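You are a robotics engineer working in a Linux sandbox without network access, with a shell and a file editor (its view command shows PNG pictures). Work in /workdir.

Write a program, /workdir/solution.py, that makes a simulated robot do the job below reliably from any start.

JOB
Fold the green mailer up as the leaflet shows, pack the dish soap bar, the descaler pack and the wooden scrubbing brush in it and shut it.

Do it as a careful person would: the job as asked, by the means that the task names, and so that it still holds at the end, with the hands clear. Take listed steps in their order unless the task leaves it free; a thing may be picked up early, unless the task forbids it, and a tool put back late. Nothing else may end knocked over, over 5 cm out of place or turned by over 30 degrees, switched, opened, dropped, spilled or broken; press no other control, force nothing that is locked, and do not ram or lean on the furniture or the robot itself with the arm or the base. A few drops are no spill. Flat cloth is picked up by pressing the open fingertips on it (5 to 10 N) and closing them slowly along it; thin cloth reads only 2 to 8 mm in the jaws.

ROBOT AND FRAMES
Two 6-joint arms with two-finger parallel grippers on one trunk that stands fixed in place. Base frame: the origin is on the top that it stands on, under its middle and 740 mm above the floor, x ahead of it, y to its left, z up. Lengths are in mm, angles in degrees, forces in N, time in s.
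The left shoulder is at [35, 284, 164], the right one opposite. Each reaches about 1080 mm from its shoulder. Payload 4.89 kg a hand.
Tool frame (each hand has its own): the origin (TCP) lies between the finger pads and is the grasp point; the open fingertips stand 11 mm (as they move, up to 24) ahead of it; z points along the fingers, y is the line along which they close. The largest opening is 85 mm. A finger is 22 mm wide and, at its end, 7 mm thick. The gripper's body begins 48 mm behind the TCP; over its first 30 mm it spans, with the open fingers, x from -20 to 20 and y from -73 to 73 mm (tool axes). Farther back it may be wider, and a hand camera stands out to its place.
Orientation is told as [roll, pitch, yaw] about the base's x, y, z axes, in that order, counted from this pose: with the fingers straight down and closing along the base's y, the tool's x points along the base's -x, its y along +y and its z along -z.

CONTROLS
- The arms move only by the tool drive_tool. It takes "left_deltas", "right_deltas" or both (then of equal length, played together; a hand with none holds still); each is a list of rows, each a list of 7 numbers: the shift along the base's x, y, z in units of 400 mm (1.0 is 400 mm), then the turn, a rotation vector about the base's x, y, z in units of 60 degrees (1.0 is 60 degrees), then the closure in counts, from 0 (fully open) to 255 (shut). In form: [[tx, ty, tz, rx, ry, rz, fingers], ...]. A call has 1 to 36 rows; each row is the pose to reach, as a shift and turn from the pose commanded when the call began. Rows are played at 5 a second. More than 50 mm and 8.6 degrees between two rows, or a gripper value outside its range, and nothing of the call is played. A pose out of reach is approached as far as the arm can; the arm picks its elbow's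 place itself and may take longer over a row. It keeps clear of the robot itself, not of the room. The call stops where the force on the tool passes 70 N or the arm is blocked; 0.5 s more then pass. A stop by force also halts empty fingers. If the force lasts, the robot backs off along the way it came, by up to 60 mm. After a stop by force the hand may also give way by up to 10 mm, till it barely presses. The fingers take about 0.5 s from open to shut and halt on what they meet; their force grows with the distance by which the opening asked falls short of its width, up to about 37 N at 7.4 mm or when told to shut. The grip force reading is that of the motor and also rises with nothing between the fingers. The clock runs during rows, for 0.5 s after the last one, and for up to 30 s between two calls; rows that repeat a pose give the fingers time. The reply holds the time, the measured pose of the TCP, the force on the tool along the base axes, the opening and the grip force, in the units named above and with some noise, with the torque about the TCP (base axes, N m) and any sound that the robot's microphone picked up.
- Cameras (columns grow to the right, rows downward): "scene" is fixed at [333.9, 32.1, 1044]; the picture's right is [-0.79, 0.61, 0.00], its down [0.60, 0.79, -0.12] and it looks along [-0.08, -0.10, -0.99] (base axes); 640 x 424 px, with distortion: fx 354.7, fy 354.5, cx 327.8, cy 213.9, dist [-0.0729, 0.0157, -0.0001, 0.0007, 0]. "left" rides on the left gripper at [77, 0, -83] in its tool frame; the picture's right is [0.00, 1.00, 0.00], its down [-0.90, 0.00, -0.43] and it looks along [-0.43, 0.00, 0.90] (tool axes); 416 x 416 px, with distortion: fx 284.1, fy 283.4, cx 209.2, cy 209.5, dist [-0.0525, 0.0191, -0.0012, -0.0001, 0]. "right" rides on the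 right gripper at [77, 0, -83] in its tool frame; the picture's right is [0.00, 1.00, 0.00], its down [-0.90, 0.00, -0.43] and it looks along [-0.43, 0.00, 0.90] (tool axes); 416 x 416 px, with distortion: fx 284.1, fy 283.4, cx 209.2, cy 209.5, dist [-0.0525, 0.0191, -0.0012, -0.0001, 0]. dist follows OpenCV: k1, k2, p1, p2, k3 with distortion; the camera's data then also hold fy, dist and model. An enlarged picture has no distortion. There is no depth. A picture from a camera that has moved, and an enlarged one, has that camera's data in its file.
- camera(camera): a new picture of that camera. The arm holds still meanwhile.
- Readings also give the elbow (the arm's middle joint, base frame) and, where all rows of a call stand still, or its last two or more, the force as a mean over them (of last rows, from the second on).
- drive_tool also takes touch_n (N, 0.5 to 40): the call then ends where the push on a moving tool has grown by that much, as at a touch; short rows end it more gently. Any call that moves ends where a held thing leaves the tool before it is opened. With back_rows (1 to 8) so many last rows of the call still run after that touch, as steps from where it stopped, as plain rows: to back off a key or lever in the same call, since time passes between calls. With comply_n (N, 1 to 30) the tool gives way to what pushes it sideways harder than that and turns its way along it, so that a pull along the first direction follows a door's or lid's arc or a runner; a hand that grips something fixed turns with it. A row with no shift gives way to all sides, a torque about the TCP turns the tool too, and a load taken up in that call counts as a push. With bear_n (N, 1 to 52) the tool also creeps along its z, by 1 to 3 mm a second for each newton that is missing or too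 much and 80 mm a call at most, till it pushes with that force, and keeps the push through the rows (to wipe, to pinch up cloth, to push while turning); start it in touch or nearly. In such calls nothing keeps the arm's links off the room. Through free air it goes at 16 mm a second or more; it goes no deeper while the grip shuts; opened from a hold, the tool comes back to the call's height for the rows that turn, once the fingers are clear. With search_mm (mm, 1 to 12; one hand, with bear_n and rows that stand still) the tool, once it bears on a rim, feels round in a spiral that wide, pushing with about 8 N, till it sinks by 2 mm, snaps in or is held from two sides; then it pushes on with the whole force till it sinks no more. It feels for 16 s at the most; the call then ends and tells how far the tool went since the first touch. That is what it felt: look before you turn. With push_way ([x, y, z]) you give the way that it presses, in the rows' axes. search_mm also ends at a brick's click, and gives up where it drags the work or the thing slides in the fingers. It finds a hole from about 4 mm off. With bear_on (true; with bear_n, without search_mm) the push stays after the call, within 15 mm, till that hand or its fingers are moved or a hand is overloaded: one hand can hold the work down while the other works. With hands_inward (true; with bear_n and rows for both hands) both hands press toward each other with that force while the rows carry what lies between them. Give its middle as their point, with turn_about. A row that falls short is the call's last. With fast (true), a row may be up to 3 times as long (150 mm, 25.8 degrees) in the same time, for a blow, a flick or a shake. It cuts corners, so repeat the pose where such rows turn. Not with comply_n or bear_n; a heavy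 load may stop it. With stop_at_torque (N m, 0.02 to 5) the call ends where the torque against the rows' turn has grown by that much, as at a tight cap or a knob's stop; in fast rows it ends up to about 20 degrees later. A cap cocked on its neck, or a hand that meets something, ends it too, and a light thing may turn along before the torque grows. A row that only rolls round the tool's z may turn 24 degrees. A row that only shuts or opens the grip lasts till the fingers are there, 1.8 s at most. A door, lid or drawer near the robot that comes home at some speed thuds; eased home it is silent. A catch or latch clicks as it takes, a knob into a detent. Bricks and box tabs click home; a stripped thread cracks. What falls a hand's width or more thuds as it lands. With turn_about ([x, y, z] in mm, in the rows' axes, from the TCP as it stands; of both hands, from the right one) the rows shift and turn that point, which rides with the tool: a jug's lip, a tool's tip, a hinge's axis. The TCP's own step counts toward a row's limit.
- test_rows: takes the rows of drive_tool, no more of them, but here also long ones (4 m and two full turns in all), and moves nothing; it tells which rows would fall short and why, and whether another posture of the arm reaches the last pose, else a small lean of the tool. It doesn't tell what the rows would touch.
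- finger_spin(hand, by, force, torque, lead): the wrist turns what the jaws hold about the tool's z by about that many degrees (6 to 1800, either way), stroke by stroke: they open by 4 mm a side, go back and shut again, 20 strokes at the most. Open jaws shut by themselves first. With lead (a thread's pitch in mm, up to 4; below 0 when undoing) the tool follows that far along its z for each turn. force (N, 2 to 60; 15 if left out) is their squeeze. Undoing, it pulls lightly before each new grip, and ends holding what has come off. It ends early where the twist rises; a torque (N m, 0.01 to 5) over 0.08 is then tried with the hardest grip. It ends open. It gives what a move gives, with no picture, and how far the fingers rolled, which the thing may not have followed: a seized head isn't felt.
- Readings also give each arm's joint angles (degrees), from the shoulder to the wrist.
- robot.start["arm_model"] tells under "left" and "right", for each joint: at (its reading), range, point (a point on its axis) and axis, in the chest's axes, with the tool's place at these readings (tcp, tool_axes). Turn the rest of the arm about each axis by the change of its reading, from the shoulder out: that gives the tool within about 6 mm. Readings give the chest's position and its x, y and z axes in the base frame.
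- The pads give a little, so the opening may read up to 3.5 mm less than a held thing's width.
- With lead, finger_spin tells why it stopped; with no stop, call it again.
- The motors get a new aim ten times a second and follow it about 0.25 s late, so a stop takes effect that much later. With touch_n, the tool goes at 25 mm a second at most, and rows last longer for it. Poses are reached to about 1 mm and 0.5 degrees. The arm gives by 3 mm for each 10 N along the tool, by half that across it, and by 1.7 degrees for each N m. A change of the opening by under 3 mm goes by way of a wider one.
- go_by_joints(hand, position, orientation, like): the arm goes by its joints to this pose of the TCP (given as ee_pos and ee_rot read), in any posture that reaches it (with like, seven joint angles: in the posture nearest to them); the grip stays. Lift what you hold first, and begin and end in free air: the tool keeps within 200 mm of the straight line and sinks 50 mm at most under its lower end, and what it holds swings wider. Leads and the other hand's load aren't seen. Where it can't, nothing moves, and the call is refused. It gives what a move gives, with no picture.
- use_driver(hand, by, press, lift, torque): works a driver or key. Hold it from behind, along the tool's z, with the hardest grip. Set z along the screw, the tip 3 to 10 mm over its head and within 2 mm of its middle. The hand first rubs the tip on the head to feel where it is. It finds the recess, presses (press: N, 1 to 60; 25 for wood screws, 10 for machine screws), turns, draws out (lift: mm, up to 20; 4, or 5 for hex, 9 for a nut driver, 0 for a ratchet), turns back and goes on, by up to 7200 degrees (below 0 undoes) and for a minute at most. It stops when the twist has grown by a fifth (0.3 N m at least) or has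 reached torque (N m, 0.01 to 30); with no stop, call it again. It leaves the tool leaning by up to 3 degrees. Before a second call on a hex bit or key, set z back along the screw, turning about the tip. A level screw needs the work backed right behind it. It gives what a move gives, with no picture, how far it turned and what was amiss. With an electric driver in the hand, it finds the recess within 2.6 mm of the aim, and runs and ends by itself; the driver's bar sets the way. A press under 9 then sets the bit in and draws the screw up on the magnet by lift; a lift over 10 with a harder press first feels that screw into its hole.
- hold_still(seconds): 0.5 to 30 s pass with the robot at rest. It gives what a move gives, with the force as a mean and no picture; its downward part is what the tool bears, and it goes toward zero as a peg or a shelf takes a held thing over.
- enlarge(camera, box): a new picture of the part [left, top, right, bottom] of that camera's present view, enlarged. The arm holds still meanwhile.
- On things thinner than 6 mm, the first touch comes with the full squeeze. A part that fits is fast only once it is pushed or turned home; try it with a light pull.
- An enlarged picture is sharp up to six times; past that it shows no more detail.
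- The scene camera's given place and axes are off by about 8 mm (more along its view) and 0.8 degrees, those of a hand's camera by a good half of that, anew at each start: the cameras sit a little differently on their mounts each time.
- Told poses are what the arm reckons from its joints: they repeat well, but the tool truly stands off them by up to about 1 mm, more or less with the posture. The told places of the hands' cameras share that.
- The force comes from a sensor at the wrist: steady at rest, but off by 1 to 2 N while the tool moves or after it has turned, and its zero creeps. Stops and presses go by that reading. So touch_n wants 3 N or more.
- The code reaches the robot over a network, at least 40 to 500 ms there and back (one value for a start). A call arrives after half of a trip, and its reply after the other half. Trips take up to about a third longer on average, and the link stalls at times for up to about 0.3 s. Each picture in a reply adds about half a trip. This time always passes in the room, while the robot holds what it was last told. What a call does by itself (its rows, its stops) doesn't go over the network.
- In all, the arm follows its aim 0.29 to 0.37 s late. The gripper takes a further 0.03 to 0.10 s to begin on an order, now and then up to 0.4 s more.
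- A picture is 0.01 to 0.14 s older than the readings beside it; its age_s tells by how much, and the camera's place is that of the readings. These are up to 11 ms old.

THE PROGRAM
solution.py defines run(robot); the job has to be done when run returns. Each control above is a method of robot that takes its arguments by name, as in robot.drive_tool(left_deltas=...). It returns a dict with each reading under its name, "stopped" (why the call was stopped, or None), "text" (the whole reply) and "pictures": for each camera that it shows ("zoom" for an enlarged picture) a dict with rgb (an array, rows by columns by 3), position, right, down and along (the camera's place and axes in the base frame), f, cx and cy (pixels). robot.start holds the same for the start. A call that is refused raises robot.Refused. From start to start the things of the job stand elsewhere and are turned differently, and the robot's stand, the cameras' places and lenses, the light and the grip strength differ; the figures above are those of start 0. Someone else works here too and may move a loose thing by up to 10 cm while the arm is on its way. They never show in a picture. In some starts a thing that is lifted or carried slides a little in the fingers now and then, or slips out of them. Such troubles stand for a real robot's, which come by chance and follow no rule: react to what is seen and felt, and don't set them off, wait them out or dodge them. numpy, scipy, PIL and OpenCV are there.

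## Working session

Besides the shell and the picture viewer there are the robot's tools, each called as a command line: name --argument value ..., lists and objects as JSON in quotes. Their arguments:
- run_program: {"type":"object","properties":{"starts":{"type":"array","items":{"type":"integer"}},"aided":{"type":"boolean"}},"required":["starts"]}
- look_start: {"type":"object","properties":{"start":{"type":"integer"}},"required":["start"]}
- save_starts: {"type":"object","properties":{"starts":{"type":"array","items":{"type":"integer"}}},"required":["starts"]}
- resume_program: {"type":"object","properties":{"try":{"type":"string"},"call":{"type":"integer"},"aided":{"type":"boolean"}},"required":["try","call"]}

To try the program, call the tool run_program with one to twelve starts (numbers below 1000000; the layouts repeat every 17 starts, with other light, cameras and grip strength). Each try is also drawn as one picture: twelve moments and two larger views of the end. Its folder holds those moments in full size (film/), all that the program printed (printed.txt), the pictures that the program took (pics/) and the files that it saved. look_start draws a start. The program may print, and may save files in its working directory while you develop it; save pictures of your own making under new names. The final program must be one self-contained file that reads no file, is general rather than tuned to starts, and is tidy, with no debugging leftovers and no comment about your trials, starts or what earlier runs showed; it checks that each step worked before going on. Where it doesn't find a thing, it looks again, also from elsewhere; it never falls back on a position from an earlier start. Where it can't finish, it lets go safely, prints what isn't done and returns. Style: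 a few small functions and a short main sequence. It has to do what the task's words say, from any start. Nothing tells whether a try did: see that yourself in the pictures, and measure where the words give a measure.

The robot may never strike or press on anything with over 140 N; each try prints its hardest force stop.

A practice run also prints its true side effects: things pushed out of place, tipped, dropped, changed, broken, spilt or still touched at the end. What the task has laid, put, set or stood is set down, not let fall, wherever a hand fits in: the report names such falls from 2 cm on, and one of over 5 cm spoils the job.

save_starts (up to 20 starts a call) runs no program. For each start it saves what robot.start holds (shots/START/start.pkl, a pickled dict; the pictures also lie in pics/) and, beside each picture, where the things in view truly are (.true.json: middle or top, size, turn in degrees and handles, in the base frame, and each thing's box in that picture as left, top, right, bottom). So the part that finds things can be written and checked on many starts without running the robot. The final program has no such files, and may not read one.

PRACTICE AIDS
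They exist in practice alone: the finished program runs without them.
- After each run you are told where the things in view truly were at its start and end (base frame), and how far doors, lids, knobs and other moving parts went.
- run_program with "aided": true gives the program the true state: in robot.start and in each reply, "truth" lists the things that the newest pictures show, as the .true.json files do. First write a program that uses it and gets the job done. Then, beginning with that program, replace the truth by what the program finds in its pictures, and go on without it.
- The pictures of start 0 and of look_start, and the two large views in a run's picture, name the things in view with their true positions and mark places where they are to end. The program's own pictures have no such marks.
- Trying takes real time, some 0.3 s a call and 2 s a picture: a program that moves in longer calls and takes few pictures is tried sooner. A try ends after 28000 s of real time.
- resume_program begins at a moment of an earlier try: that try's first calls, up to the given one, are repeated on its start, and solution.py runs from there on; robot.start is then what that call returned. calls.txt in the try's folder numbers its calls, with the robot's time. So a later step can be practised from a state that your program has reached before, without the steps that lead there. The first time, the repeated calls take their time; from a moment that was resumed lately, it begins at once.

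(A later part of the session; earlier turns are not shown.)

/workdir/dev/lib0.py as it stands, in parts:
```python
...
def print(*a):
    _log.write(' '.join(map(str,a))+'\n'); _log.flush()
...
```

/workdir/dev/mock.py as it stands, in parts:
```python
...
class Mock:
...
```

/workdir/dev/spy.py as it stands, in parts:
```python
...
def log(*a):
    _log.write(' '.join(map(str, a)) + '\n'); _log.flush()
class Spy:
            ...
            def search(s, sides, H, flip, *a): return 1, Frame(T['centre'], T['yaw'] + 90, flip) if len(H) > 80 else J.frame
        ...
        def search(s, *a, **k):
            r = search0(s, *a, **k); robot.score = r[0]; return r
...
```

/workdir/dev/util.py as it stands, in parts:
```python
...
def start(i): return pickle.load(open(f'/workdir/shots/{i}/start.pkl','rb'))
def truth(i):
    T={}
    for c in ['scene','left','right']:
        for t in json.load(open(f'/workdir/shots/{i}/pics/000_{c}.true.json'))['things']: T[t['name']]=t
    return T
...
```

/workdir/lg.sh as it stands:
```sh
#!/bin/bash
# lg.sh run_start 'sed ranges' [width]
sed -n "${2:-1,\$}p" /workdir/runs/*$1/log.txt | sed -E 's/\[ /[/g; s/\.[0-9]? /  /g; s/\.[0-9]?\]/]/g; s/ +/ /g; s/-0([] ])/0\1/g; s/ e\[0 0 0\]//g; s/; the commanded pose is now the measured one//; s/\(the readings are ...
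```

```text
truly, at the start (base frame, mm): green mailer middle [292.0, -204.0, 2.0], turned 115.0 degrees; dish soap bar middle [118.0, 185.0, 18.0], turned -49.0 degrees; green mailer inside top [288.0, -206.0, 3.0], turned 115.0 degrees; descaler pack middle [231.0, 274.0, 18.0], turned -54.0 degrees; wooden scrubbing brush middle [174.0, 230.0, 19.0], turned -55.0 degrees; green mailer left front ear middle [423.0, -278.0, 2.0], turned to -0.0 degrees (shut 90.0, open 0.0); green mailer front wall middle [374.0, -167.0, 2.0], turned to 0.0 degrees (shut 90.0, open 0.0); green mailer left outer wall middle [346.0, -323.0, 2.0], turned to -0.0 degrees (shut 90.0, open 0.0); green mailer right front ear middle [323.0, -57.0, 2.0], turned to -0.0 degrees (shut 90.0, open 0.0); green mailer left wall top middle [360.0, -354.0, 2.0], turned to 0.0 degrees (shut 90.0, open 0.0); green mailer left inner wall middle [375.0, -386.0, 2.0], turned to 0.0 degrees (shut 90.0, open 0.0); green mailer right outer wall middle [238.0, -86.0, 2.0], turned to -0.0 degrees (shut 90.0, open 0.0); green mailer left back ear middle [261.0, -352.0, 2.0], turned to 0.0 degrees (shut 90.0, open 0.0); green mailer back wall middle [210.0, -242.0, 2.0], turned to -0.0 degrees (shut 90.0, open 0.0)
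truly, at the end (base frame, mm): green mailer left wall top middle [229.0, -190.0, 64.0], turned to 93.6 degrees (shut 90.0, open 0.0); green mailer left lid wing middle [229.0, -183.0, 39.0], turned to 89.0 degrees (shut 90.0, open 0.0); green mailer left outer wall middle [229.0, -194.0, 33.0], turned to 89.6 degrees (shut 90.0, open 0.0); green mailer left inner wall middle [229.0, -187.0, 33.0], turned to 85.7 degrees (shut 90.0, open 0.0); green mailer right wall top middle [235.0, 0.0, 64.0], turned to 91.7 degrees (shut 90.0, open 0.0); green mailer front wall middle [291.0, -97.0, 33.0], turned to 89.1 degrees (shut 90.0, open 0.0); green mailer tuck flap middle [288.0, -97.0, 33.0], turned to 88.9 degrees (shut 90.0, open 0.0); green mailer lid middle [232.0, -95.0, 63.0], turned to 90.7 degrees (shut 90.0, open 0.0); green mailer right outer wall middle [235.0, 3.0, 33.0], turned to 89.6 degrees (shut 90.0, open 0.0); green mailer right lid wing middle [234.0, -8.0, 39.0], turned to 89.0 degrees (shut 90.0, open 0.0); green mailer right inner wall middle [235.0, -4.0, 33.0], turned to 87.6 degrees (shut 90.0, open 0.0); bread board middle [174.0, 229.0, 5.0], turned -52.0 degrees; green mailer back wall middle [174.0, -94.0, 33.0], turned to 91.2 degrees (shut 90.0, open 0.0)
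truly, parts that move: green mailer left front ear turns from 90 (shut) to 0 (open) degrees: -0 at the start, -21.8 to 160.3 on the way, 89.5 at the end; green mailer front wall turns from 90 (shut) to 0 (open) degrees: 0 at the start, 0 to 144.2 on the way, 89.1 at the end; green mailer left outer wall turns from 90 (shut) to 0 (open) degrees: -0 at the start, -0 to 90.4 on the way, 89.6 at the end; green mailer right front ear turns from 90 (shut) to 0 (open) degrees: -0 at the start, -21.8 to 158.7 on the way, 89.5 at the end; green mailer left wall top turns from 90 (shut) to 0 (open) degrees: 0 at the start, 0 to 98.9 on the way, 93.6 at the end; green mailer left inner wall turns from 90 (shut) to 0 (open) degrees: 0 at the start, 0 to 110.2 on the way, 85.7 at the end; green mailer right outer wall turns from 90 (shut) to 0 (open) degrees: -0 at the start, -0.2 to 90.4 on the way, 89.6 at the end; green mailer left back ear turns from 90 (shut) to 0 (open) degrees: 0 at the start, -1.2 to 163.1 on the way, 89.5 at the end

start 102022: the program ran to its end; ended at 697 s after 247 calls; force stops 0; side effects: none; picture: runs/032_start102022/film.png
truly, at the start (base frame, mm): green mailer middle [240.0, -248.0, 2.0], turned 99.0 degrees; dish soap bar middle [277.0, 278.0, 18.0], turned 177.0 degrees; green mailer inside top [236.0, -249.0, 3.0], turned 99.0 degrees; descaler pack middle [263.0, 135.0, 18.0], turned 172.0 degrees; wooden scrubbing brush middle [270.0, 206.0, 19.0], turned 171.0 degrees; green mailer left front ear middle [348.0, -353.0, 2.0], turned to -0.0 degrees (shut 90.0, open 0.0); green mailer front wall middle [329.0, -234.0, 2.0], turned to 0.0 degrees (shut 90.0, open 0.0)
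truly, at the end (base frame, mm): bread board middle [270.0, 206.0, 5.0], turned 174.0 degrees; green mailer left wall top middle [230.0, -189.0, 64.0], turned to 92.5 degrees (shut 90.0, open 0.0); green mailer left outer wall middle [230.0, -192.0, 33.0], turned to 89.6 degrees (shut 90.0, open 0.0); green mailer left lid wing middle [230.0, -181.0, 39.0], turned to 89.0 degrees (shut 90.0, open 0.0); green mailer left inner wall middle [230.0, -185.0, 33.0], turned to 86.9 degrees (shut 90.0, open 0.0); green mailer right wall top middle [234.0, 1.0, 64.0], turned to 92.2 degrees (shut 90.0, open 0.0); green mailer front wall middle [292.0, -95.0, 33.0], turned to 89.1 degrees (shut 90.0, open 0.0); green mailer tuck flap middle [289.0, -95.0, 32.0], turned to 88.5 degrees (shut 90.0, open 0.0); green mailer right outer wall middle [234.0, 5.0, 33.0], turned to 89.6 degrees (shut 90.0, open 0.0); green mailer lid middle [232.0, -94.0, 62.0], turned to 91.1 degrees (shut 90.0, open 0.0); green mailer right lid wing middle [234.0, -6.0, 39.0], turned to 89.0 degrees (shut 90.0, open 0.0); green mailer right inner wall middle [234.0, -2.0, 33.0], turned to 87.1 degrees (shut 90.0, open 0.0); green mailer back wall middle [174.0, -92.0, 33.0], turned to 91.2 degrees (shut 90.0, open 0.0)
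truly, parts that move: green mailer left front ear turns from 90 (shut) to 0 (open) degrees: -0 at the start, -14.6 to 163.1 on the way, 89.5 at the end; green mailer front wall turns from 90 (shut) to 0 (open) degrees: 0 at the start, 0 to 141.9 on the way, 89.1 at the end; green mailer left outer wall turns from 90 (shut) to 0 (open) degrees: -0 at the start, -0 to 90.9 on the way, 89.6 at the end; green mailer left wall top turns from 90 (shut) to 0 (open) degrees: 0 at the start, 0 to 94.4 on the way, 92.5 at the end; green mailer left inner wall turns from 90 (shut) to 0 (open) degrees: 0 at the start, 0 to 110.9 on the way, 86.9 at the end; green mailer back wall turns from 90 (shut) to 0 (open) degrees: -0 at the start, -0.1 to 139.3 on the way, 91.2 at the end; green mailer right front ear turns from 90 (shut) to 0 (open) degrees: -0 at the start, -14.6 to 162.7 on the way, 89.5 at the end; green mailer lid turns from 90 (shut) to 0 (open) degrees: -0 at the start, -8 to 91.1 on the way, 91.1 at the end

start 238060: the program ran to its end; ended at 817 s after 296 calls; force stops 0; side effects: none; picture: runs/032_start238060/film.png
truly, at the start (base frame, mm): green mailer middle [177.0, -123.0, 2.0], turned 128.0 degrees; dish soap bar middle [208.0, 160.0, 18.0], turned -53.0 degrees; green mailer inside top [174.0, -125.0, 3.0], turned 128.0 degrees; descaler pack middle [328.0, 240.0, 18.0], turned -58.0 degrees; wooden scrubbing brush middle [268.0, 200.0, 19.0], turned -59.0 degrees; green mailer left front ear middle [322.0, -165.0, 2.0], turned to -0.0 degrees (shut 90.0, open 0.0); green mailer left inner wall middle [299.0, -281.0, 2.0], turned to 0.0 degrees (shut 90.0, open 0.0); green mailer left wall top middle [278.0, -254.0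, 2.0], turned to 0.0 degrees (shut 90.0, open 0.0); green mailer left outer wall middle [256.0, -226.0, 2.0], turned to -0.0 degrees (shut 90.0, open 0.0); green mailer front wall middle [249.0, -68.0, 2.0], turned to 0.0 degrees (shut 90.0, open 0.0)
truly, at the end (base frame, mm): descaler pack middle [205.0, -155.0, 12.0], turned -179.0 degrees; wooden scrubbing brush middle [202.0, -103.0, 13.0], turned 6.0 degrees; green mailer tuck flap middle [264.0, -94.0, 118.0], turned to 56.9 degrees (shut 90.0, open 0.0); green mailer lid middle [192.0, -102.0, 97.0], turned to 54.4 degrees (shut 90.0, open 0.0); green mailer right lid wing middle [196.0, -14.0, 78.0], turned to 88.2 degrees (shut 90.0, open 0.0); green mailer right wall top middle [191.0, -7.0, 64.0], turned to 92.9 degrees (shut 90.0, open 0.0); green mailer left lid wing middle [215.0, -188.0, 78.0], turned to 88.2 degrees (shut 90.0, open 0.0); green mailer front wall middle [263.0, -94.0, 33.0], turned to 85.5 degrees (shut 90.0, open 0.0); green mailer left wall top middle [213.0, -196.0, 64.0], turned to 93.4 degrees (shut 90.0, open 0.0); green mailer right front ear middle [226.0, -3.0, 34.0], turned to 89.5 degrees (shut 90.0, open 0.0); green mailer right outer wall middle [191.0, -3.0, 33.0], turned to 89.6 degrees (shut 90.0, open 0.0); green mailer left inner wall middle [212.0, -192.0, 33.0], turned to 86.0 degrees (shut 90.0, open 0.0); green mailer left outer wall middle [213.0, -199.0, 33.0], turned to 89.6 degrees (shut 90.0, open 0.0); green mailer back wall middle [144.0, -108.0, 33.0], turned to 91.2 degrees (shut 90.0, open 0.0); bread board middle [268.0, 200.0, 5.0], turned -56.0 degrees
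truly, parts that move: green mailer left front ear turns from 90 (shut) to 0 (open) degrees: -0 at the start, -21.8 to 161.5 on the way, 89.5 at the end; green mailer left inner wall turns from 90 (shut) to 0 (open) degrees: 0 at the start, 0 to 110.5 on the way, 86 at the end; green mailer left wall top turns from 90 (shut) to 0 (open) degrees: 0 at the start, 0 to 97.8 on the way, 93.4 at the end; green mailer left outer wall turns from 90 (shut) to 0 (open) degrees: -0 at the start, -0 to 90.6 on the way, 89.6 at the end; green mailer front wall turns from 90 (shut) to 0 (open) degrees: 0 at the start, 0 to 144.3 on the way, 85.5 at the end; green mailer right outer wall turns from 90 (shut) to 0 (open) degrees: -0 at the start, -0.2 to 90.4 on the way, 89.6 at the end; green mailer back wall turns from 90 (shut) to 0 (open) degrees: -0 at the start, -0.1 to 139.1 on the way, 91.2 at the end; green mailer right front ear turns from 90 (shut) to 0 (open) degrees: -0 at the start, -21.8 to 161.8 on the way, 89.5 at the end
Trying again: the tuck flap did not go in.
Trying again: the tuck flap did not go in.
Trying again: the lid does not stay shut.
not done: shut the lid the tuck flap did not go in

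start 510203: the program ran to its end; ended at 713 s after 249 calls; force stops 0; side effects: none; picture: runs/032_start510203/film.png
truly, at the start (base frame, mm): green mailer middle [273.0, -128.0, 2.0], turned 81.0 degrees; dish soap bar middle [120.0, 227.0, 18.0], turned -86.0 degrees; green mailer inside top [269.0, -127.0, 3.0], turned 81.0 degrees; descaler pack middle [264.0, 228.0, 18.0], turned -91.0 degrees; wooden scrubbing brush middle [192.0, 227.0, 19.0], turned -92.0 degrees; green mailer right front ear middle [380.0, -22.0, 2.0], turned to -0.0 degrees (shut 90.0, open 0.0); green mailer front wall middle [362.0, -142.0, 2.0], turned to 0.0 degrees (shut 90.0, open 0.0); green mailer right outer wall middle [293.0, 1.0, 2.0], turned to -0.0 degrees (shut 90.0, open 0.0); green mailer right wall top middle [299.0, 35.0, 2.0], turned to 0.0 degrees (shut 90.0, open 0.0); green mailer left front ear middle [342.0, -261.0, 2.0], turned to -0.0 degrees (shut 90.0, open 0.0); green mailer right inner wall middle [304.0, 69.0, 2.0], turned to 0.0 degrees (shut 90.0, open 0.0)
truly, at the end (base frame, mm): green mailer left wall top middle [226.0, -192.0, 64.0], turned to 92.5 degrees (shut 90.0, open 0.0); green mailer left outer wall middle [226.0, -195.0, 33.0], turned to 89.6 degrees (shut 90.0, open 0.0); green mailer left lid wing middle [225.0, -184.0, 39.0], turned to 89.0 degrees (shut 90.0, open 0.0); green mailer left inner wall middle [226.0, -188.0, 33.0], turned to 86.9 degrees (shut 90.0, open 0.0); green mailer right wall top middle [231.0, -1.0, 64.0], turned to 91.1 degrees (shut 90.0, open 0.0); green mailer front wall middle [288.0, -98.0, 33.0], turned to 88.7 degrees (shut 90.0, open 0.0); green mailer tuck flap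 middle [285.0, -98.0, 32.0], turned to 88.6 degrees (shut 90.0, open 0.0); bread board middle [192.0, 227.0, 5.0], turned -89.0 degrees; green mailer lid middle [228.0, -97.0, 62.0], turned to 91.0 degrees (shut 90.0, open 0.0); green mailer right outer wall middle [231.0, 2.0, 33.0], turned to 89.6 degrees (shut 90.0, open 0.0); green mailer right lid wing middle [230.0, -9.0, 39.0], turned to 89.0 degrees (shut 90.0, open 0.0); green mailer right inner wall middle [231.0, -5.0, 33.0], turned to 88.2 degrees (shut 90.0, open 0.0); green mailer back wall middle [170.0, -95.0, 33.0], turned to 91.2 degrees (shut 90.0, open 0.0)
truly, parts that move: green mailer right front ear turns from 90 (shut) to 0 (open) degrees: -0 at the start, -17.9 to 160.5 on the way, 89.5 at the end; green mailer front wall turns from 90 (shut) to 0 (open) degrees: 0 at the start, 0 to 142.8 on the way, 88.7 at the end; green mailer right outer wall turns from 90 (shut) to 0 (open) degrees: -0 at the start, -0.2 to 90.4 on the way, 89.6 at the end; green mailer right wall top turns from 90 (shut) to 0 (open) degrees: 0 at the start, 0 to 95.1 on the way, 91.1 at the end; green mailer left front ear turns from 90 (shut) to 0 (open) degrees: -0 at the start, -17.9 to 164 on the way, 89.5 at the end; green mailer right inner wall turns from 90 (shut) to 0 (open) degrees: 0 at the start, 0 to 110.4 on the way, 88.2 at the end; green mailer left wall top turns from 90 (shut) to 0 (open) degrees: 0 at the start, 0 to 94.8 on the way, 92.5 at the end; green mailer left inner wall turns from 90 (shut) to 0 (open) degrees: 0 at the start, 0 to 109.3 on the way, 86.9 at the end

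start 850365: the program ran to its end; ended at 750 s after 246 calls; force stops 0; side effects: none; picture: runs/032_start850365/film.png
truly, at the start (base frame, mm): green mailer middle [274.0, -239.0, 2.0], turned 70.0 degrees; dish soap bar middle [283.0, 239.0, 18.0], turned 142.0 degrees; green mailer inside top [270.0, -237.0, 3.0], turned 70.0 degrees; descaler pack middle [188.0, 130.0, 18.0], turned 137.0 degrees; wooden scrubbing brush middle [235.0, 185.0, 19.0], turned 136.0 degrees; green mailer right front ear middle [400.0, -156.0, 2.0], turned to -0.0 degrees (shut 90.0, open 0.0); green mailer front wall middle [358.0, -270.0, 2.0], turned to 0.0 degrees (shut 90.0, open 0.0); green mailer right outer wall middle [319.0, -117.0, 2.0], turned to -0.0 degrees (shut 90.0, open 0.0); green mailer left front ear middle [315.0, -383.0, 2.0], turned to -0.0 degrees (shut 90.0, open 0.0); green mailer right wall top middle [331.0, -84.0, 2.0], turned to 0.0 degrees (shut 90.0, open 0.0); green mailer right inner wall middle [343.0, -52.0, 2.0], turned to 0.0 degrees (shut 90.0, open 0.0); green mailer left outer wall middle [228.0, -360.0, 2.0], turned to -0.0 degrees (shut 90.0, open 0.0); bread board middle [235.0, 185.0, 5.0], turned 139.0 degrees; green mailer right back ear middle [232.0, -94.0, 2.0], turned to 0.0 degrees (shut 90.0, open 0.0); green mailer back wall middle [189.0, -207.0, 2.0], turned to -0.0 degrees (shut 90.0, open 0.0); green mailer left wall top middle [216.0, -393.0, 2.0], turned to 0.0 degrees (shut 90.0, open 0.0)
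truly, at the end (base frame, mm): green mailer left wall top middle [229.0, -191.0, 64.0], turned to 94.1 degrees (shut 90.0, open 0.0); bread board middle [235.0, 185.0, 5.0], turned 139.0 degrees; green mailer left outer wall middle [229.0, -194.0, 33.0], turned to 89.6 degrees (shut 90.0, open 0.0); green mailer left lid wing middle [229.0, -183.0, 39.0], turned to 88.7 degrees (shut 90.0, open 0.0); green mailer left inner wall middle [229.0, -187.0, 33.0], turned to 85.5 degrees (shut 90.0, open 0.0); green mailer right wall top middle [232.0, 0.0, 65.0], turned to 90.9 degrees (shut 90.0, open 0.0); green mailer front wall middle [290.0, -96.0, 33.0], turned to 89.1 degrees (shut 90.0, open 0.0); green mailer tuck flap middle [287.0, -96.0, 32.0], turned to 88.7 degrees (shut 90.0, open 0.0); green mailer lid middle [230.0, -95.0, 62.0], turned to 90.9 degrees (shut 90.0, open 0.0); green mailer right outer wall middle [232.0, 3.0, 33.0], turned to 89.6 degrees (shut 90.0, open 0.0); green mailer right lid wing middle [231.0, -8.0, 39.0], turned to 89.0 degrees (shut 90.0, open 0.0); green mailer right inner wall middle [232.0, -4.0, 33.0], turned to 88.5 degrees (shut 90.0, open 0.0); green mailer back wall middle [172.0, -95.0, 33.0], turned to 91.2 degrees (shut 90.0, open 0.0)
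truly, parts that move: green mailer right front ear turns from 90 (shut) to 0 (open) degrees: -0 at the start, -19.3 to 159 on the way, 89.5 at the end; green mailer front wall turns from 90 (shut) to 0 (open) degrees: 0 at the start, 0 to 143.3 on the way, 89.1 at the end; green mailer right outer wall turns from 90 (shut) to 0 (open) degrees: -0 at the start, -0.2 to 90.4 on the way, 89.6 at the end; green mailer left front ear turns from 90 (shut) to 0 (open) degrees: -0 at the start, -19.3 to 161.4 on the way, 89.5 at the end; green mailer right wall top turns from 90 (shut) to 0 (open) degrees: 0 at the start, 0 to 98.1 on the way, 90.9 at the end; green mailer right inner wall turns from 90 (shut) to 0 (open) degrees: 0 at the start, 0 to 109.8 on the way, 88.5 at the end; green mailer left outer wall turns from 90 (shut) to 0 (open) degrees: -0 at the start, -0 to 90.4 on the way, 89.6 at the end; green mailer right back ear turns from 90 (shut) to 0 (open) degrees: 0 at the start, -6.2 to 160 on the way, 89.5 at the end
```

```bash
cd /workdir; python sum.py 032_ | cut -c1-420; ./lg.sh 032_start20979 '/== 13/,/FAIL/' 130; 
```

```text
032_start194 0#7 see mailer [-0.94, -8.46, -2.13] ; END 
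032_start403 0#7 see mailer [2.68, 3.0, -3.14] ; END 
032_start990 0#7 see mailer [-0.77, 5.7, 1.62] ; 1#17 see mailer [-0.68, 5.81, 2.06] ; END 
032_start2229 END 
032_start5115 0#7 see mailer [-4.01, 2.27, 1.42] ; END 
032_start13209 0#7 see mailer [0.09, 0.65, 7.54] ; 1#16 left hand out of reach, approached as far as the arm can: row 7 (row 7: the arm would meet the other arm; short by 20.0 mm and 7.0 degrees) ; 1#16 FAIL a hand was held up on its way ; 1#17 left hand out of reach, approached as far as the arm can: row 4 (row 4: the arm would meet the other arm; short by 10.0 mm and 0.0 degrees) ; 1#18 right hand out of reach, app
032_start20979 0#7 see mailer [4.25, -4.13, 1.31] ; 14#241 FAIL the tuck flap did not go in ; 14#259 FAIL the tuck flap did not go in ; 14#277 FAIL the tuck flap did not go in ; 14#295 FAIL the tuck flap did not go in
032_start49303 0#7 see mailer [-2.24, 6.38, 1.94] ; END 
032_start102022 END 
032_start238060 14#244 FAIL the tuck flap did not go in ; 14#262 FAIL the tuck flap did not go in ; 14#278 FAIL the lid does not stay shut ; 14#296 FAIL the tuck flap did not go in
032_start510203 0#7 see mailer [2.17, -3.49, -9.7] ; END 
032_start850365 0#7 see mailer [3.22, 0.3, -0.43] ; END 
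== 13 fold the tuck flap @202
#203 fly<hold_front L g49 F[-4 5 5] R g40 F[-1 0 5] |
#204 hold_front<crease_tuck L F[-4 5 5] R g3 F[-2 0 6] |
#205 hold_front<crease_tuck L F[-4 4 5] R e[0 0 6] g3 F[-4 4 23] |
#206 crease_tuck L F[-4 4 6] R g30 F[-2 0 5 ] |
#207 fly<hold_down L F[-4 4 6] R g0 F[-1 0 5] |
#208 hold_down<hold_box L F[-4 4 5] R e[0 0 13 ] g0 F[-3 13 48] |
#209 fly<crease_tuck L g70 F[0 2 1] R F[-2 11 47] |
#210 crease_tuck L g3 F[-1 1 1] R F[-2 11 47] |
#211 crease_tuck L e[0 0 1] g3 F[0 -2 3] R F[-3 11 49] |
#212 crease_tuck L F[0 -2 2] R F[-2 9 48] |
#213 crease_tuck L e[0 0 0 ] g40 F[-2 0 0] R F[-2 9 48] |
== 14 shut the lid @213
#214 swing_lid<shut L g70 F[0 2 1] R F[-2 8 47] |
#215 swing_lid<shut L g70 F[0 3 2] R F[-2 8 47] |
#216 swing_lid<shut L g70 F[0 2 1] R F[-1 8 47] |
#217 swing_lid<shut L g70 F[-1 3 2] R F[-2 7 47] |
#218 swing_lid<shut L e[0 0 1] g70 F[0 2 4] R F[-1 7 47] |
#219 swing_lid<shut L g70 F[0 2 6 ] R F[-1 7 47 ] |
#220 swing_lid<shut L e[0 0 1] g60 F[0 1 5] R F[-1 6 47] |
#221 swing_lid<shut L e[0 0 1] g40 F[0 1 5] R F[-1 6 47] |
#222 swing_lid<shut L e[0 0 1] g40 F[0 1 5] R F[-2 6 47] |
#223 swing_lid<shut L e[0 0 1] g42 F[0 1 5] R F[-2 5 46] |
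#224 swing_lid<shut L e[0 -1 2] g44 F[0 1 7] R F[-3 6 46] |
#225 swing_lid<shut L e[0 0 2] g44 F[0 0 6] R F[-3 5 46] |
#226 swing_lid<shut L e[0 -1 2] g44 F[-2 -1 5] R F[-3 5 46] |
#227 swing_lid<shut L e[0 0 5] g44 F[0 2 16] R F[-3 5 46] |
#228 swing_lid<shut L e[0 2 7] g44 F[2 12 23] R F[-2 4 46] |
#229 shut L e[0 0 1] g61 F[-1 2 2] R F[-3 4 46] |
#230 shut L e[0 0 1] g60 F[-1 1 4] R F[-3 4 45] |
#231 shut L e[0 0 2] g61 F[0 4 8] R F[-3 3 45] |
#232 shut L e[0 1 5] g63 F[2 8 15] R F[-3 4 45] |
#233 shut L F[2 7 14] R F[-3 3 45] |
#234 shut L g60 F[0 4 3 ] R F[-3 3 45] |
#235 shut L F[0 3 2] R F[-3 2 45] |
#236 shut L g60 F[0 3 2] R g0 F[-1 0 4] |
#237 shut L F[0 3 2 ] R F[-1 0 4] |
#238 fly<view L g84 F[-5 5 6] R g49 F[0 0 0] |
#239 view<look left |
 SEE mailer 0,135 [283,6 -96, ] 178,1 
#240 fly<view L e[0 0 1 ] g84 F[-6 5 7 ] R g49 F[0 0 0] |
#241 view<look left |
 SEE mailer 0,130 [272,1 -96, ] 178,2 
 FAIL the tuck flap did not go in
```

```bash
cd /workdir; for d in runs/032_*; do echo -n "$(basename $d | cut -c10-): "; ./lg.sh $(basename $d) '/== 14/,$' 130 | grep swing_lid | sed -n '8,15p' | sed -E 's/^#[0-9]+ swing_lid<shut L (e\[[^]]*\] )?//; s/ R .*//; s/ \]/]/' | tr '\n' ' ' | sed 's/F//g'; echo; done; for s in 2229 5115; do  ./lg.sh 032_start$s '/== 14/,$' 130 | grep swing_lid | sed -n '8,15p' | sed -E 's/.* R (e\[[^]]*\] )?//; s/ \|.*//; s/ \]/]/' | tr '\n' ' ' | sed 's/F//g'; echo; done;  ./lg.sh 031_start13 '/== 13/,$' 130 | sed -E 's/ R F\[[^]]*\]//'
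```

```text
102022: g39 [0 0 2] g41 [0 0 4] g42 [0 0 4] g42 [0 0 3] g42 [0 -1 4] g42 [-1 -1 3] g40 [0 -1 0] g42 [0 -3 4] 
13209: g40 [0 0 2] g40 [1 0 3] g42 [1 0 3] g42 [0 -1 3] g43 [0 -2 5] g43 [0 -3 5] g41 [0 -1 1] g42 [1 -5 4] 
194: g40 [-1 2 4] g40 [0 1 5] g42 [0 3 5] g43 [-1 1 7] g43 [0 0 7] g43 [0 0 6] g43 [2 3 17] g35 [0 1 3] 
20979: g40 [0 1 5] g40 [0 1 5] g42 [0 1 5] g44 [0 1 7] g44 [0 0 6] g44 [-2 -1 5] g44 [0 2 16] g44 [2 12 23] 
2229: [0 6 38] [0 4 36] [-1 5 37] [-1 6 37] [-1 5 38] [-1 6 38] [-1 4 37] [0 1 0] 
238060: g39 [-1 0 5] g41 [-1 1 6] g41 [0 0 6] g42 [-1 0 8] g42 [0 -1 8] g41 [-1 -3 8] g45 [1 4 17] g43 [2 15 26] 
403: g40 [0 1 3] g40 [0 0 4] g42 [0 1 4] g44 [-1 0 5] g43 [-2 0 5] g44 [0 -1 5] g41 [0 -1 1] g41 [1 -2 2] 
49303: g40 [0 0 4] g40 [0 0 4] g43 [1 -1 6] g43 [0 -2 6] g43 [0 0 2] g43 [1 -2 5] g43 [0 -2 5] g41 [0 -1 2] 
510203: g40 [1 0 3] g40 [2 0 3] g42 [1 0 4] g43 [1 0 5] g43 [0 -1 5] g43 [1 -3 4] g41 [0 -2 5] g38 [0 0 0] 
5115: [3 7 37] [3 6 36] [2 7 39] [2 6 37] [2 6 37] [3 5 37] [3 2 0] g0 [3 7 41] 
850365: g40 [1 0 3] g40 [2 0 3] g42 [0 -1 3] g44 [-2 -1 4] g44 [0 -2 5] g44 [-1 -3 3] g42 [0 -3 5] g36 [0 -3 0] 
990: g40 [1 3 2] g40 [0 2 3] g42 [0 2 3] g42 [2 1 3] g42 [2 0 4] g42 [1 0 4] g42 [1 2 2] g42 [4 0 3] 
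g39 [0 0 4] g41 [0 0 5] g42 [-1 0 4] g44 [0 0 5] g44 [1 -1 6] g44 [3 -3 6] g42 [2 1 3] g38 [1 0 1] 
g39 [0 0 3] g41 [1 0 3] g42 [0 0 3] g43 [0 0 4] g43 [1 -2 5] g43 [0 -1 3] g40 [1 -1 0] g41 [2 -4 4] 
== 13 fold the tuck flap @207
#208 fly<hold_front L g49 F[0 0 -2] R g39 F[-2 3 0] |
#209 hold_front<crease_tuck L F[0 0 -2 ] R g2 F[-1 4 0] |
#210 hold_front<crease_tuck L F[1 0 -2] R e[0 0 8 ] g3 F[-4 8 25] |
#211 crease_tuck L F[1 0 -1] R g30 F[-1 4 0] |
#212 fly<hold_down L F[1 0 -2] R g0 F[-1 4 0] |
#213 hold_down<hold_box L F[0 0 -2] R e[0 0 12] g0 F[-3 17 42] |
#214 fly<crease_tuck L e[0 0 0 ] g70 F[0 0 0] |
#215 crease_tuck L g2 F[0 0 0 ] | L0 TF-0
#216 crease_tuck L e[0 -1 1] g2 F[1 -1 3] | mailer[231,-93,2],88,0 L-8 TF88
#217 crease_tuck L F[0 -1 3] |
#218 crease_tuck L g40 F[0 0 0] | L-1 TF46
== 14 shut the lid @218
#219 swing_lid<shut L g70 F[0 0 0] |
#220 swing_lid<shut L g70 F[0 0 0 ] |
#221 swing_lid<shut L g70 F[0 0 0] | L1
#222 swing_lid<shut L g70 F[0 1 0] | L8 TF56
#223 swing_lid<shut L g70 F[0 1 1] | BW88 L11 TF68
#224 swing_lid<shut L g70 F[1 0 3] | L13 TF84
#225 swing_lid<shut L e[0 0 1] g60 F[2 0 4] | L15 TF96
#226 swing_lid<shut L e[0 0 1 ] g39 F[0 0 4 ] | TF105
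#227 swing_lid<shut L e[0 0 1] g41 F[0 0 3] | L20
#228 swing_lid<shut L e[0 0 1] g41 F[0 0 4] | L27 TF108
#229 swing_lid<shut L e[0 0 1] g42 F[0 0 4] | L37
#230 swing_lid<shut L e[0 -1 1] g41 F[1 -2 5] | L48
#231 swing_lid<shut L e[0 -1 2 ] g42 F[0 -2 5] | L57
#232 swing_lid<shut L g42 F[0 2 2] | L64
#233 swing_lid<shut L e[0 0 1] g38 F[1 0 2] | pack[-52,3,12],-7,0 L67 TF105 brush[0,-1,13],-2,0 ['stopped in row 1 (le
#234 swing_lid<shut L g36 F[1 0 3 ] R e[0 -3 12] g0 F[-3 6 40] | LLW89 TF108
#235 shut L g60 F[0 2 1] | L73 TF102
#236 shut L g60 F[0 0 2] | L80 TF98
#237 shut L g60 F[0 0 1] | L86 TF94
#238 shut L g60 F[0 0 1] | L91 TF88
#239 shut L F[0 0 2 ] |
#240 shut L g60 F[0 0 0] |
#241 shut L F[0 0 -1] |
#242 shut L g60 F[0 0 0] R g0 F[-1 4 0] | pack[-53,5,12],-8,0 BW91
#243 shut L F[0 0 0] |
#244 fly<view L e[0 1 0] g85 F[1 -1 -2] R e[0 0 -1 ] g49 F[0 0 0] |
#245 view<look left |
 SEE mailer 0,149 [231,3 -94,2] 177,9 err [1,2 0,4] -0,1 
#246 let_go L g85 F[1 0 -2] |
#247 let_go L F[1 -1 -2] R g70 F[0 0 0] |
#248 fly<let_go L e[0 1 0] g50 F[1 0 -1] R e[0 0 -1] g49 F[0 0 0] |
#249 scene |
== end [-55 6 12] [53 0 12] [-3 0 13] 91 88 89 89.0
```

```bash
cd /workdir; for d in runs/029_* runs/03[01]_*; do echo -n "$(basename $d | cut -c10-): "; grep -B300 "== 13" $d/log.txt | grep "SEE mailer" | tail -1 | sed -E 's/.*err//' | tr '\n' ' ';  grep -E "crease_tuck" $d/log.txt | grep -oE "FW[0-9]+|mailer\S+" | tr '\n' ' '; echo -n "// "; grep -E "swing_lid| shut " $d/log.txt | sed -n '8,17p' | sed -E 's/.*\|//' | sed -E 's/[LR]LW[0-9]+//g; s/\[.stopped.*//' | tr '\n' ';' | tr -s ' '; echo; done | grep TF
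```

```text
0:  [-0,6 -7, ] -0,2  mailer[215,-151,2],96,0 mailer[230,-98,2],88,1 //  TF95; L15 TF103; L20 TF105; L28; bar[83,-19,12],173,0 L37; L47; L57; L64; L67 ;;
16:  [-1,4 -8,2] -1,1  mailer[220,-114,2],89,0 mailer[230,-98,3],88,1 //  L15 TF96; TF104; L18 TF107; L27; L37; L47; L57; L64; L69 TF103 ;;
2:  [-0,  -6,7] -0,7  mailer[220,159,2],83,0 mailer[230,97,2],91,1 mailer[232,97,2],92,0 //  TF95; L15 TF104; BW91 L19 TF106; L27; L37; L47; L57; L64; L68; L73 TF102;
1:  [-0,7  1,6] -0,9  mailer[232,-95,2],88,0 mailer[230,-96,2],88,0 //  TF96; mailer[232,-96,2],89,0 L15 TF105; L21; L29; pack[-57,3,11],176,0 L38; L48; L58; L63 ;; L69 TF102 ;
3:  [-0,7  0,8] -0,3  //  L14 TF96; TF104; L20; L28 TF107; L37; L47; L57; L64 TF104; L69 ; bar[53,0,12],-1,0;
4:  [-2,1 -2, ] -0,8  mailer[232,-96,2],88,0 //  TF96 brush[-1,-1,13],178,0; TF106; L17; L26; L37; L47; L56; L64; L68; L73 TF102;
5:  [ 1,6 -2,7] -0,1  mailer[231,-94,2],88,0 //  L16 TF95; TF103; L21 brush[2,0,13],178,0; L30; L40; L50; L60; L67; L70 ;;
9:  [ 0,2 -2,5] -0,2  //  TF96; TF104; L18; L27 TF106; L38; L48; L57; L64 TF104; L70 TF108 ; TF103;
10:  [-1,1  0,7] -0,5  //  TF97; L15 TF104; L20 TF106; L27; L37; L47; L57; L64; mailer[230,-94,2],89,0 L67 ; bar[54,3,12],179,0;
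11:  [-2,  -0,8] -0,6  mailer[231,-97,2],89,0 //  TF94; TF103; L18; L28 TF106; L39; L47; L57; L64 TF104; L68 ; bar[53,3,12],-179,0;
13:  [ 1,7 -0,2] -0,4  mailer[231,-93,2],88,0 //  L15 TF96; TF105; L20; L27 TF108; L37; L48; L57; L64; pack[-52,3,12],-7,0 L67 TF105 brush[0,-1,13],-2,0 ; TF108;
14:  [ 0,  -1,8] 0,3  mailer[227,-98,2],88,0 mailer[230,-96,2],88,1 //  TF96; L15 TF104; pack[-51,1,12],176,0 L20; L28; L37 TF106; L48 ; L57; L64; pack[-50,3,12],176,0 L67 ; TF104;
15:  [-1,6 -1, ] -0,4  //  TF96; L15 TF104; L18; L27; L38; L47; L57; L61 TF102; mailer[232,97,2],91,0 L69; L73 ;
6:  [-0,4 -1,7] 0,0  mailer[228,-98,2],88,0 mailer[230,-96,2],88,1 //  L14 TF96; TF105; L19; L27 TF107; L37; L47 ; L57; L64 TF104; L68; mailer[232,-96,2],89,0 L73 TF102;
8:  [-0,5 -1,1] -0,1  //  TF97; L15 TF106; L17; L26 TF110; L37; L47; L57; L63 ; L68; L73 TF102 brush[-1,-3,13],178,0;
```

```bash
cd /workdir; ./lg.sh 032_start13209 '1,/== 2/' 230;  ./lg.sh 029_start0 '9,/== 2/' 130
```

```text
== 0 find the mailer @0
#1 find_blank scene |
#2 fly<view L g85 F[0 -2 2] R g50 F[0 0 0] |
#3 view<find_blank left |
#4 fly<view L e[0 0 0 ] g85 F[-1 -1 1] R g50 F[0 0 0] |
#5 view<find_blank left |
#6 fly<view L e[0 0 0 ] g85 F[0 1 0] R g50 F[0 0 0] |
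#7 view<find_blank left |
 SEE mailer 0,112 [261,5 -186,6] 213,1 [0,09, 0,65, 7,54, -0,71, 0,01, -0,37]
== 1 bring it within reach @7
#8 fly<hold_down L g0 F[0 1 0] R e[0 0 0 ] g50 F[0 3 1] |
#9 hold_down<stand_up L e[0 0 14 ] g0 F[9 -4 33] R e[0 -1 1] g50 F[0 3 5] |
#10 stand_up<bring L F[6 0 33] R e[0 -4 1] g52 F[-2 -9 2] |
#11 stand_up<bring L F[6 0 33 ] R e[0 -5 1] g52 F[-1 -11 2] |
#12 stand_up<bring L F[5 1 32] R e[0 -3 2 ] g51 F[-3 -5 5] |
#13 stand_up<bring L F[5 1 32] R g50 F[0 3 2 ] |
#14 stand_up<bring L F[5 1 32] R e[0 0 0 ] g50 F[0 1 0] |
#15 stand_up<bring L F[5 1 32] R e[0 0 1] g3 F[0 4 4] |
#16 fly<bring L e[-180 437 -126 ] g0 F[0 0 -1] R F[0 2 3] | ['left hand out of reach, approached as far as the arm can: row 7 (row 7: the arm would meet the other arm; short by 20 mm and 7 degrees)']
 FAIL a hand was held up on its way
#17 let_go L e[0 0 -29] g19 F[0 0 -1] R F[0 3 5] | ['left hand out of reach, approached as far as the arm can: row 4 (row 4: the arm would meet the other arm; short by 10 mm and 0 degrees)']
#18 let_go L F[0 0 -1] R e[0 0 -7] g22 F[0 2 1 ] | ['right hand out of reach, approached as far as the arm can: row 6 (row 6: the arm would meet the other arm; short by 7 mm and 0 degrees)']
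#19 fly<let_go L g49 F[0 0 0] R g50 F[0 0 0] |
#20 find_blank scene |
#21 fly<view L g85 F[-2 1 2] R g50 F[0 0 0] |
#22 view<find_blank left |
#23 fly<view L g85 F[-1 2 1] R g50 F[0 0 0] |
#24 view<find_blank left |
#25 fly<view L g85 F[0 0 0] R g50 F[0 0 0] |
#26 view<find_blank left |
 SEE mailer 0,112 [239,7 -202,1] 213,7 [0,13, -0,21, 7,4, -0,82, -0,03, -0,15]
#27 fly<hold_down L g0 F[0 1 0] R g50 F[0 3 1] |
#28 hold_down<stand_up L e[0 0 14] g0 F[5 -1 31] R g50 F[0 3 1] |
#29 stand_up<bring L F[5 0 31] R e[0 0 1] g3 F[-1 2 4 ] |
#30 fly<bring L g50 F[0 0 0] R F[0 2 5 ] |
#31 bring L F[0 1 0] R e[0 0 1] g3 F[-1 2 6 ] |
#32 bring L F[0 0 0] R g50 F[0 2 1] |
#33 fly<view L g85 F[0 0 0] R g50 F[0 0 0] |
#34 view<look left |
 SEE mailer 0,117 [239,4 -179,3] 168,0 
== 2 fold up the front wall @34
 SEE mailer 0,119 [260,4 -186,3] 213,5 err [-0,4 0,7] 0,5 [3,94, -2,26, -0,22, -0,29, 0,08, -0,02]
== 1 bring it within reach @7
#8 fly<hold_down L e[0 0 0 ] g0 F[0 0 0] R g50 F[4 8 8] |
#9 hold_down<stand_up L e[0 0 13] g0 F[9 -4 34] R g50 F[3 8 8] |
#10 stand_up<bring L F[6 0 33] R e[0 -4 1] g51 F[4 -4 8] | mailer[260,-189,2],124,0
#11 stand_up<bring L F[5 1 33] R e[0 -4 2] g52 F[4 -6 8] | FW3
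#12 stand_up<bring L F[5 1 33] R e[0 -2 1] g51 F[2 1 10] | FW53
#13 stand_up<bring L F[5 1 33] R g50 F[3 7 8] | FW22
#14 stand_up<bring L F[4 1 33] R g50 F[3 7 8 ] | FW26
#15 stand_up<bring L F[4 2 33] R g3 F[5 10 11] | FW88
#16 fly<bring L g50 F[0 0 0] R F[4 8 11] |
#17 bring L F[0 0 0] R g3 F[3 7 6] | mailer[253,-187,2],80,0
#18 bring L F[0 0 0] R g50 F[3 6 6] | mailer[235,-183,2],82,0 FW45
#19 fly<view L g84 F[0 0 0] R g50 F[0 0 0] |
#20 view<look left |
 SEE mailer 0,131 [235,2 -182,9] 171,8 err [-0,1 0,2] -0,2 
== 2 fold up the front wall @20
```

```bash
cd /workdir/dev; cat > t5.py <<'E'
import sys; sys.argv=['x']
import mock, util, numpy as np
S=mock.S
ap=lambda a,b:(S['cdist'](a[:,:3],b[:,:3])-a[:,3:]-b[:,3])
names=['root']*22+['fore']*10+['w1']*6+['w2']*6+['body']*6+['cam']*6+['fing']*16
for i in range(17):
    st=util.start(i); st['truth']=list(util.truth(i).values()); m=mock.Mock(st)
    sp=S['Arms'].spread; out=[]
    def spread(s,paths,step):
        rows=sp(s,paths,step); f=sys._getframe(2)
        tag=f.f_code.co_name+'<'+f.f_back.f_code.co_name; o=[]
        for k in range(len(next(iter(rows.values())))):
            P={**s.pose,**{h:rows[h][k] for h in rows}}; B=[np.vstack(S['arm_balls'](h,P[h])[:3]) for h in P]; d=ap(*B); a,b=np.unravel_index(d.argmin(),d.shape)
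            o.append((round(d.min()),k+1,names[a]+'/'+names[b]))
        if tag=='fly<bring' and i==0: print(o[:12])
        if min(o)[0]<32: out.append((tag,min(o)))
        return rows
    S['Arms'].spread=spread
    S['dev'](m,0,1 if i else 99); S['Arms'].spread=sp
    print(i,out)
E
python t5.py | sed "s/'//g"
```

```text
[(20, 1, w2/root), (30, 2, w2/root), (29, 3, w2/root), (23, 4, w2/root), (24, 5, w2/root), (21, 6, cam/w1), (18, 7, cam/w1), (15, 8, cam/w1), (14, 9, cam/w1), (14, 10, cam/w1), (10, 11, cam/w1), (13, 12, body/w1)]
0 [(fly<hold_down, (22, 22, w2/root)), (hold_down<stand_up, (17, 4, w2/root)), (stand_up<bring, (17, 1, w2/root)), (stand_up<bring, (16, 1, w2/root)), (stand_up<bring, (16, 1, w2/root)), (stand_up<bring, (16, 1, w2/root)), (stand_up<bring, (16, 1, w2/root)), (stand_up<bring, (16, 3, w2/root)), (stand_up<bring, (15, 8, w2/root)), (fly<bring, (10, 11, cam/w1)), (stand_up<front_wall, (13, 9, cam/fing)), (front_wall<logged, (13, 1, cam/fing)), (fly<hold_down, (19, 9, cam/cam)), (stand_up<back_wall, (27, 10, cam/fing)), (stand_up<back_wall, (11, 8, cam/fing)), (fly<hold_down, (26, 4, fing/fing)), (ears<logged, (27, 16, fing/cam)), (ears<logged, (21, 5, fing/cam)), (ears<logged, (29, 16, cam/fing)), (ears<logged, (18, 5, cam/fing)), (raise_side<side_wall, (30, 3, fing/fing)), (raise_side<side_wall, (23, 3, fing/fing)), (raise_side<side_wall, (19, 3, fing/fing)), (raise_side<side_wall, (29, 1, fing/fing)), (roll_in<side_wall, (30, 2, fing/fing)), (roll_in<side_wall, (30, 1, fing/fing)), (raise_side<side_wall, (29, 3, fing/fing)), (raise_side<side_wall, (22, 3, fing/fing)), (raise_side<side_wall, (19, 3, fing/fing)), (raise_side<side_wall, (27, 1, fing/fing)), (roll_in<side_wall, (28, 2, fing/fing)), (roll_in<side_wall, (28, 1, fing/fing))]
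1 [(stand_up<bring, (23, 9, cam/fing))]
2 [(fly<hold_down, (29, 19, root/fing)), (stand_up<bring, (24, 10, fing/cam)), (stand_up<bring, (12, 9, fing/cam)), (fly<bring, (17, 3, cam/fing))]
3 [(fly<hold_down, (28, 6, body/w1)), (hold_down<stand_up, (27, 4, body/root)), (stand_up<bring, (26, 2, body/root)), (stand_up<bring, (26, 1, body/root)), (stand_up<bring, (25, 1, body/root)), (stand_up<bring, (23, 10, body/root)), (stand_up<bring, (24, 1, body/root)), (stand_up<bring, (25, 3, body/root)), (stand_up<bring, (19, 9, cam/fing)), (fly<bring, (22, 5, cam/w1))]
4 [(stand_up<bring, (31, 10, cam/fing)), (stand_up<bring, (16, 9, cam/fing)), (fly<bring, (22, 3, fing/cam))]
5 [(stand_up<bring, (31, 10, cam/fing)), (stand_up<bring, (16, 9, cam/fing)), (fly<bring, (27, 4, fing/fing))]
6 [(stand_up<bring, (22, 9, fing/cam)), (fly<bring, (21, 5, fing/fing))]
7 [(fly<hold_down, (25, 4, fing/cam)), (stand_up<bring, (31, 10, cam/fing)), (stand_up<bring, (16, 9, cam/fing)), (fly<bring, (22, 3, fing/cam))]
8 [(stand_up<bring, (22, 9, cam/fing))]
9 [(stand_up<bring, (22, 9, fing/cam)), (fly<bring, (24, 5, fing/fing))]
10 [(stand_up<bring, (19, 9, cam/fing))]
11 [(stand_up<bring, (22, 9, fing/cam)), (fly<view, (19, 3, w2/cam))]
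12 [(stand_up<bring, (23, 9, cam/fing))]
13 [(stand_up<bring, (22, 9, cam/fing))]
14 [(stand_up<bring, (23, 9, cam/fing))]
15 [(stand_up<bring, (16, 9, fing/cam)), (fly<bring, (22, 5, w1/cam))]
16 [(stand_up<bring, (22, 9, cam/fing))]
```

```bash
cd /workdir/dev; cat > t6.py <<'E'
import glob,re,util,numpy as np,sys
for d in sorted(glob.glob(f'/workdir/runs/{sys.argv[1]}*')):
    n=int(d.split('start')[1]); T=util.truth(n%17); o=[]; seen={}
    for l in open(d+'/log.txt'):
        w=l.split()
        if w[0]=='SEE':
            x=[float(a.replace(',','.')) for a in re.findall(r'-?\d+,\d*',l)]; k=w[1]; seen[k]=seen.get(k,0)+1
            t=[v for nm,v in T.items() if nm.endswith(k)]
            if t and seen[k]==(1 if k=='mailer' else 2): o.append(f"{k} {np.hypot(*(np.array(x[1:3])-t[0]['centre'][:2])):.0f} s{x[0]:.2f}")
            elif k!='mailer': o.append(f's{x[0]:.2f}')
        elif ' pick<pack' in l and 'fly' not in l or 'lower<pack' in l: o.append(re.search(r' g[\d.]+',l)[0].strip())
    print(n,' '.join(o))
E
python t6.py 032_
```

```text
102022 mailer 1 s0.11 s0.31 pack 1 s0.40 g42.0 g42.0 s0.27 s0.37 bar 2 s0.43 g46.0 g46.0 s0.32 s0.12 brush 2 s0.16 g36.0 g36.0 s0.47
13209 mailer 2 s0.11 s0.32 pack 1 s0.38 g42.0 g42.0 s0.31 s0.30 bar 1 s0.47 g46.0 g46.0 s0.29 s0.14 brush 2 s0.17 g35.9 g35.9 s0.52
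194 mailer 2 s0.12 s0.31 pack 1 s0.38 g43.1 g43.1 s0.27 s0.36 bar 1 s0.45 g45.9 g45.9 s0.38 s0.14 brush 2 s0.16 g36.1 g36.1 s0.57
20979 mailer 1 s0.12 s0.30 pack 2 s0.39 g41.9 g41.9 s0.31 s0.36 bar 2 s0.40 g46.1 g46.1 s0.36 s0.14 brush 2 s0.15 g36.0 g36.0 s0.51
2229 mailer 1 s0.10 s0.27 pack 1 s0.31 g42.0 g42.0 s0.24 s0.33 bar 1 s0.41 g46.1 g46.1 s0.31 s0.14 brush 1 s0.14 g36.0 g36.0 s0.39
238060 mailer 1 s0.10 s0.28 pack 1 s0.38 g42.1 g42.1 s0.29 s0.41 bar 0 s0.47 g46.0 g46.0 s0.28 s0.14 brush 1 s0.15 g35.9 g35.9 s0.41
403 mailer 1 s0.11 s0.28 pack 1 s0.36 g43.1 g42.8 s0.28 s0.37 bar 3 s0.46 g46.0 g46.0 s0.30 s0.14 brush 2 s0.15 g35.9 g35.9 s0.27
49303 mailer 2 s0.12 s0.32 pack 2 s0.37 g42.1 g42.1 s0.30 s0.38 bar 3 s0.41 g46.4 g46.4 s0.48 s0.13 brush 3 s0.14 g35.9 g35.9 s0.45
510203 mailer 2 s0.11 s0.33 pack 1 s0.39 g42.0 g42.0 s0.29 s0.35 bar 2 s0.41 g45.9 g45.9 s0.30 s0.13 brush 2 s0.14 g36.0 g36.0 s0.40
5115 mailer 0 s0.10 s0.37 pack 0 s0.38 g42.0 g42.0 s0.29 s0.18 bar 1 s0.35 g46.8 g46.8 s0.28 s0.13 brush 1 s0.12 g35.9 g35.9 s0.36
850365 mailer 1 s0.12 s0.30 pack 1 s0.32 g42.0 g42.0 s0.22 s0.34 bar 1 s0.39 g46.0 g46.0 s0.33 s0.12 brush 1 s0.15 g36.1 g36.1 s0.27
990 mailer 3 s0.08 s0.34 pack 4 s0.41 g42.1 g42.1 s0.26 s0.31 bar 3 s0.40 g46.8 g46.3 s0.36 s0.14 brush 2 s0.17 g35.9 g35.9 s0.54
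```

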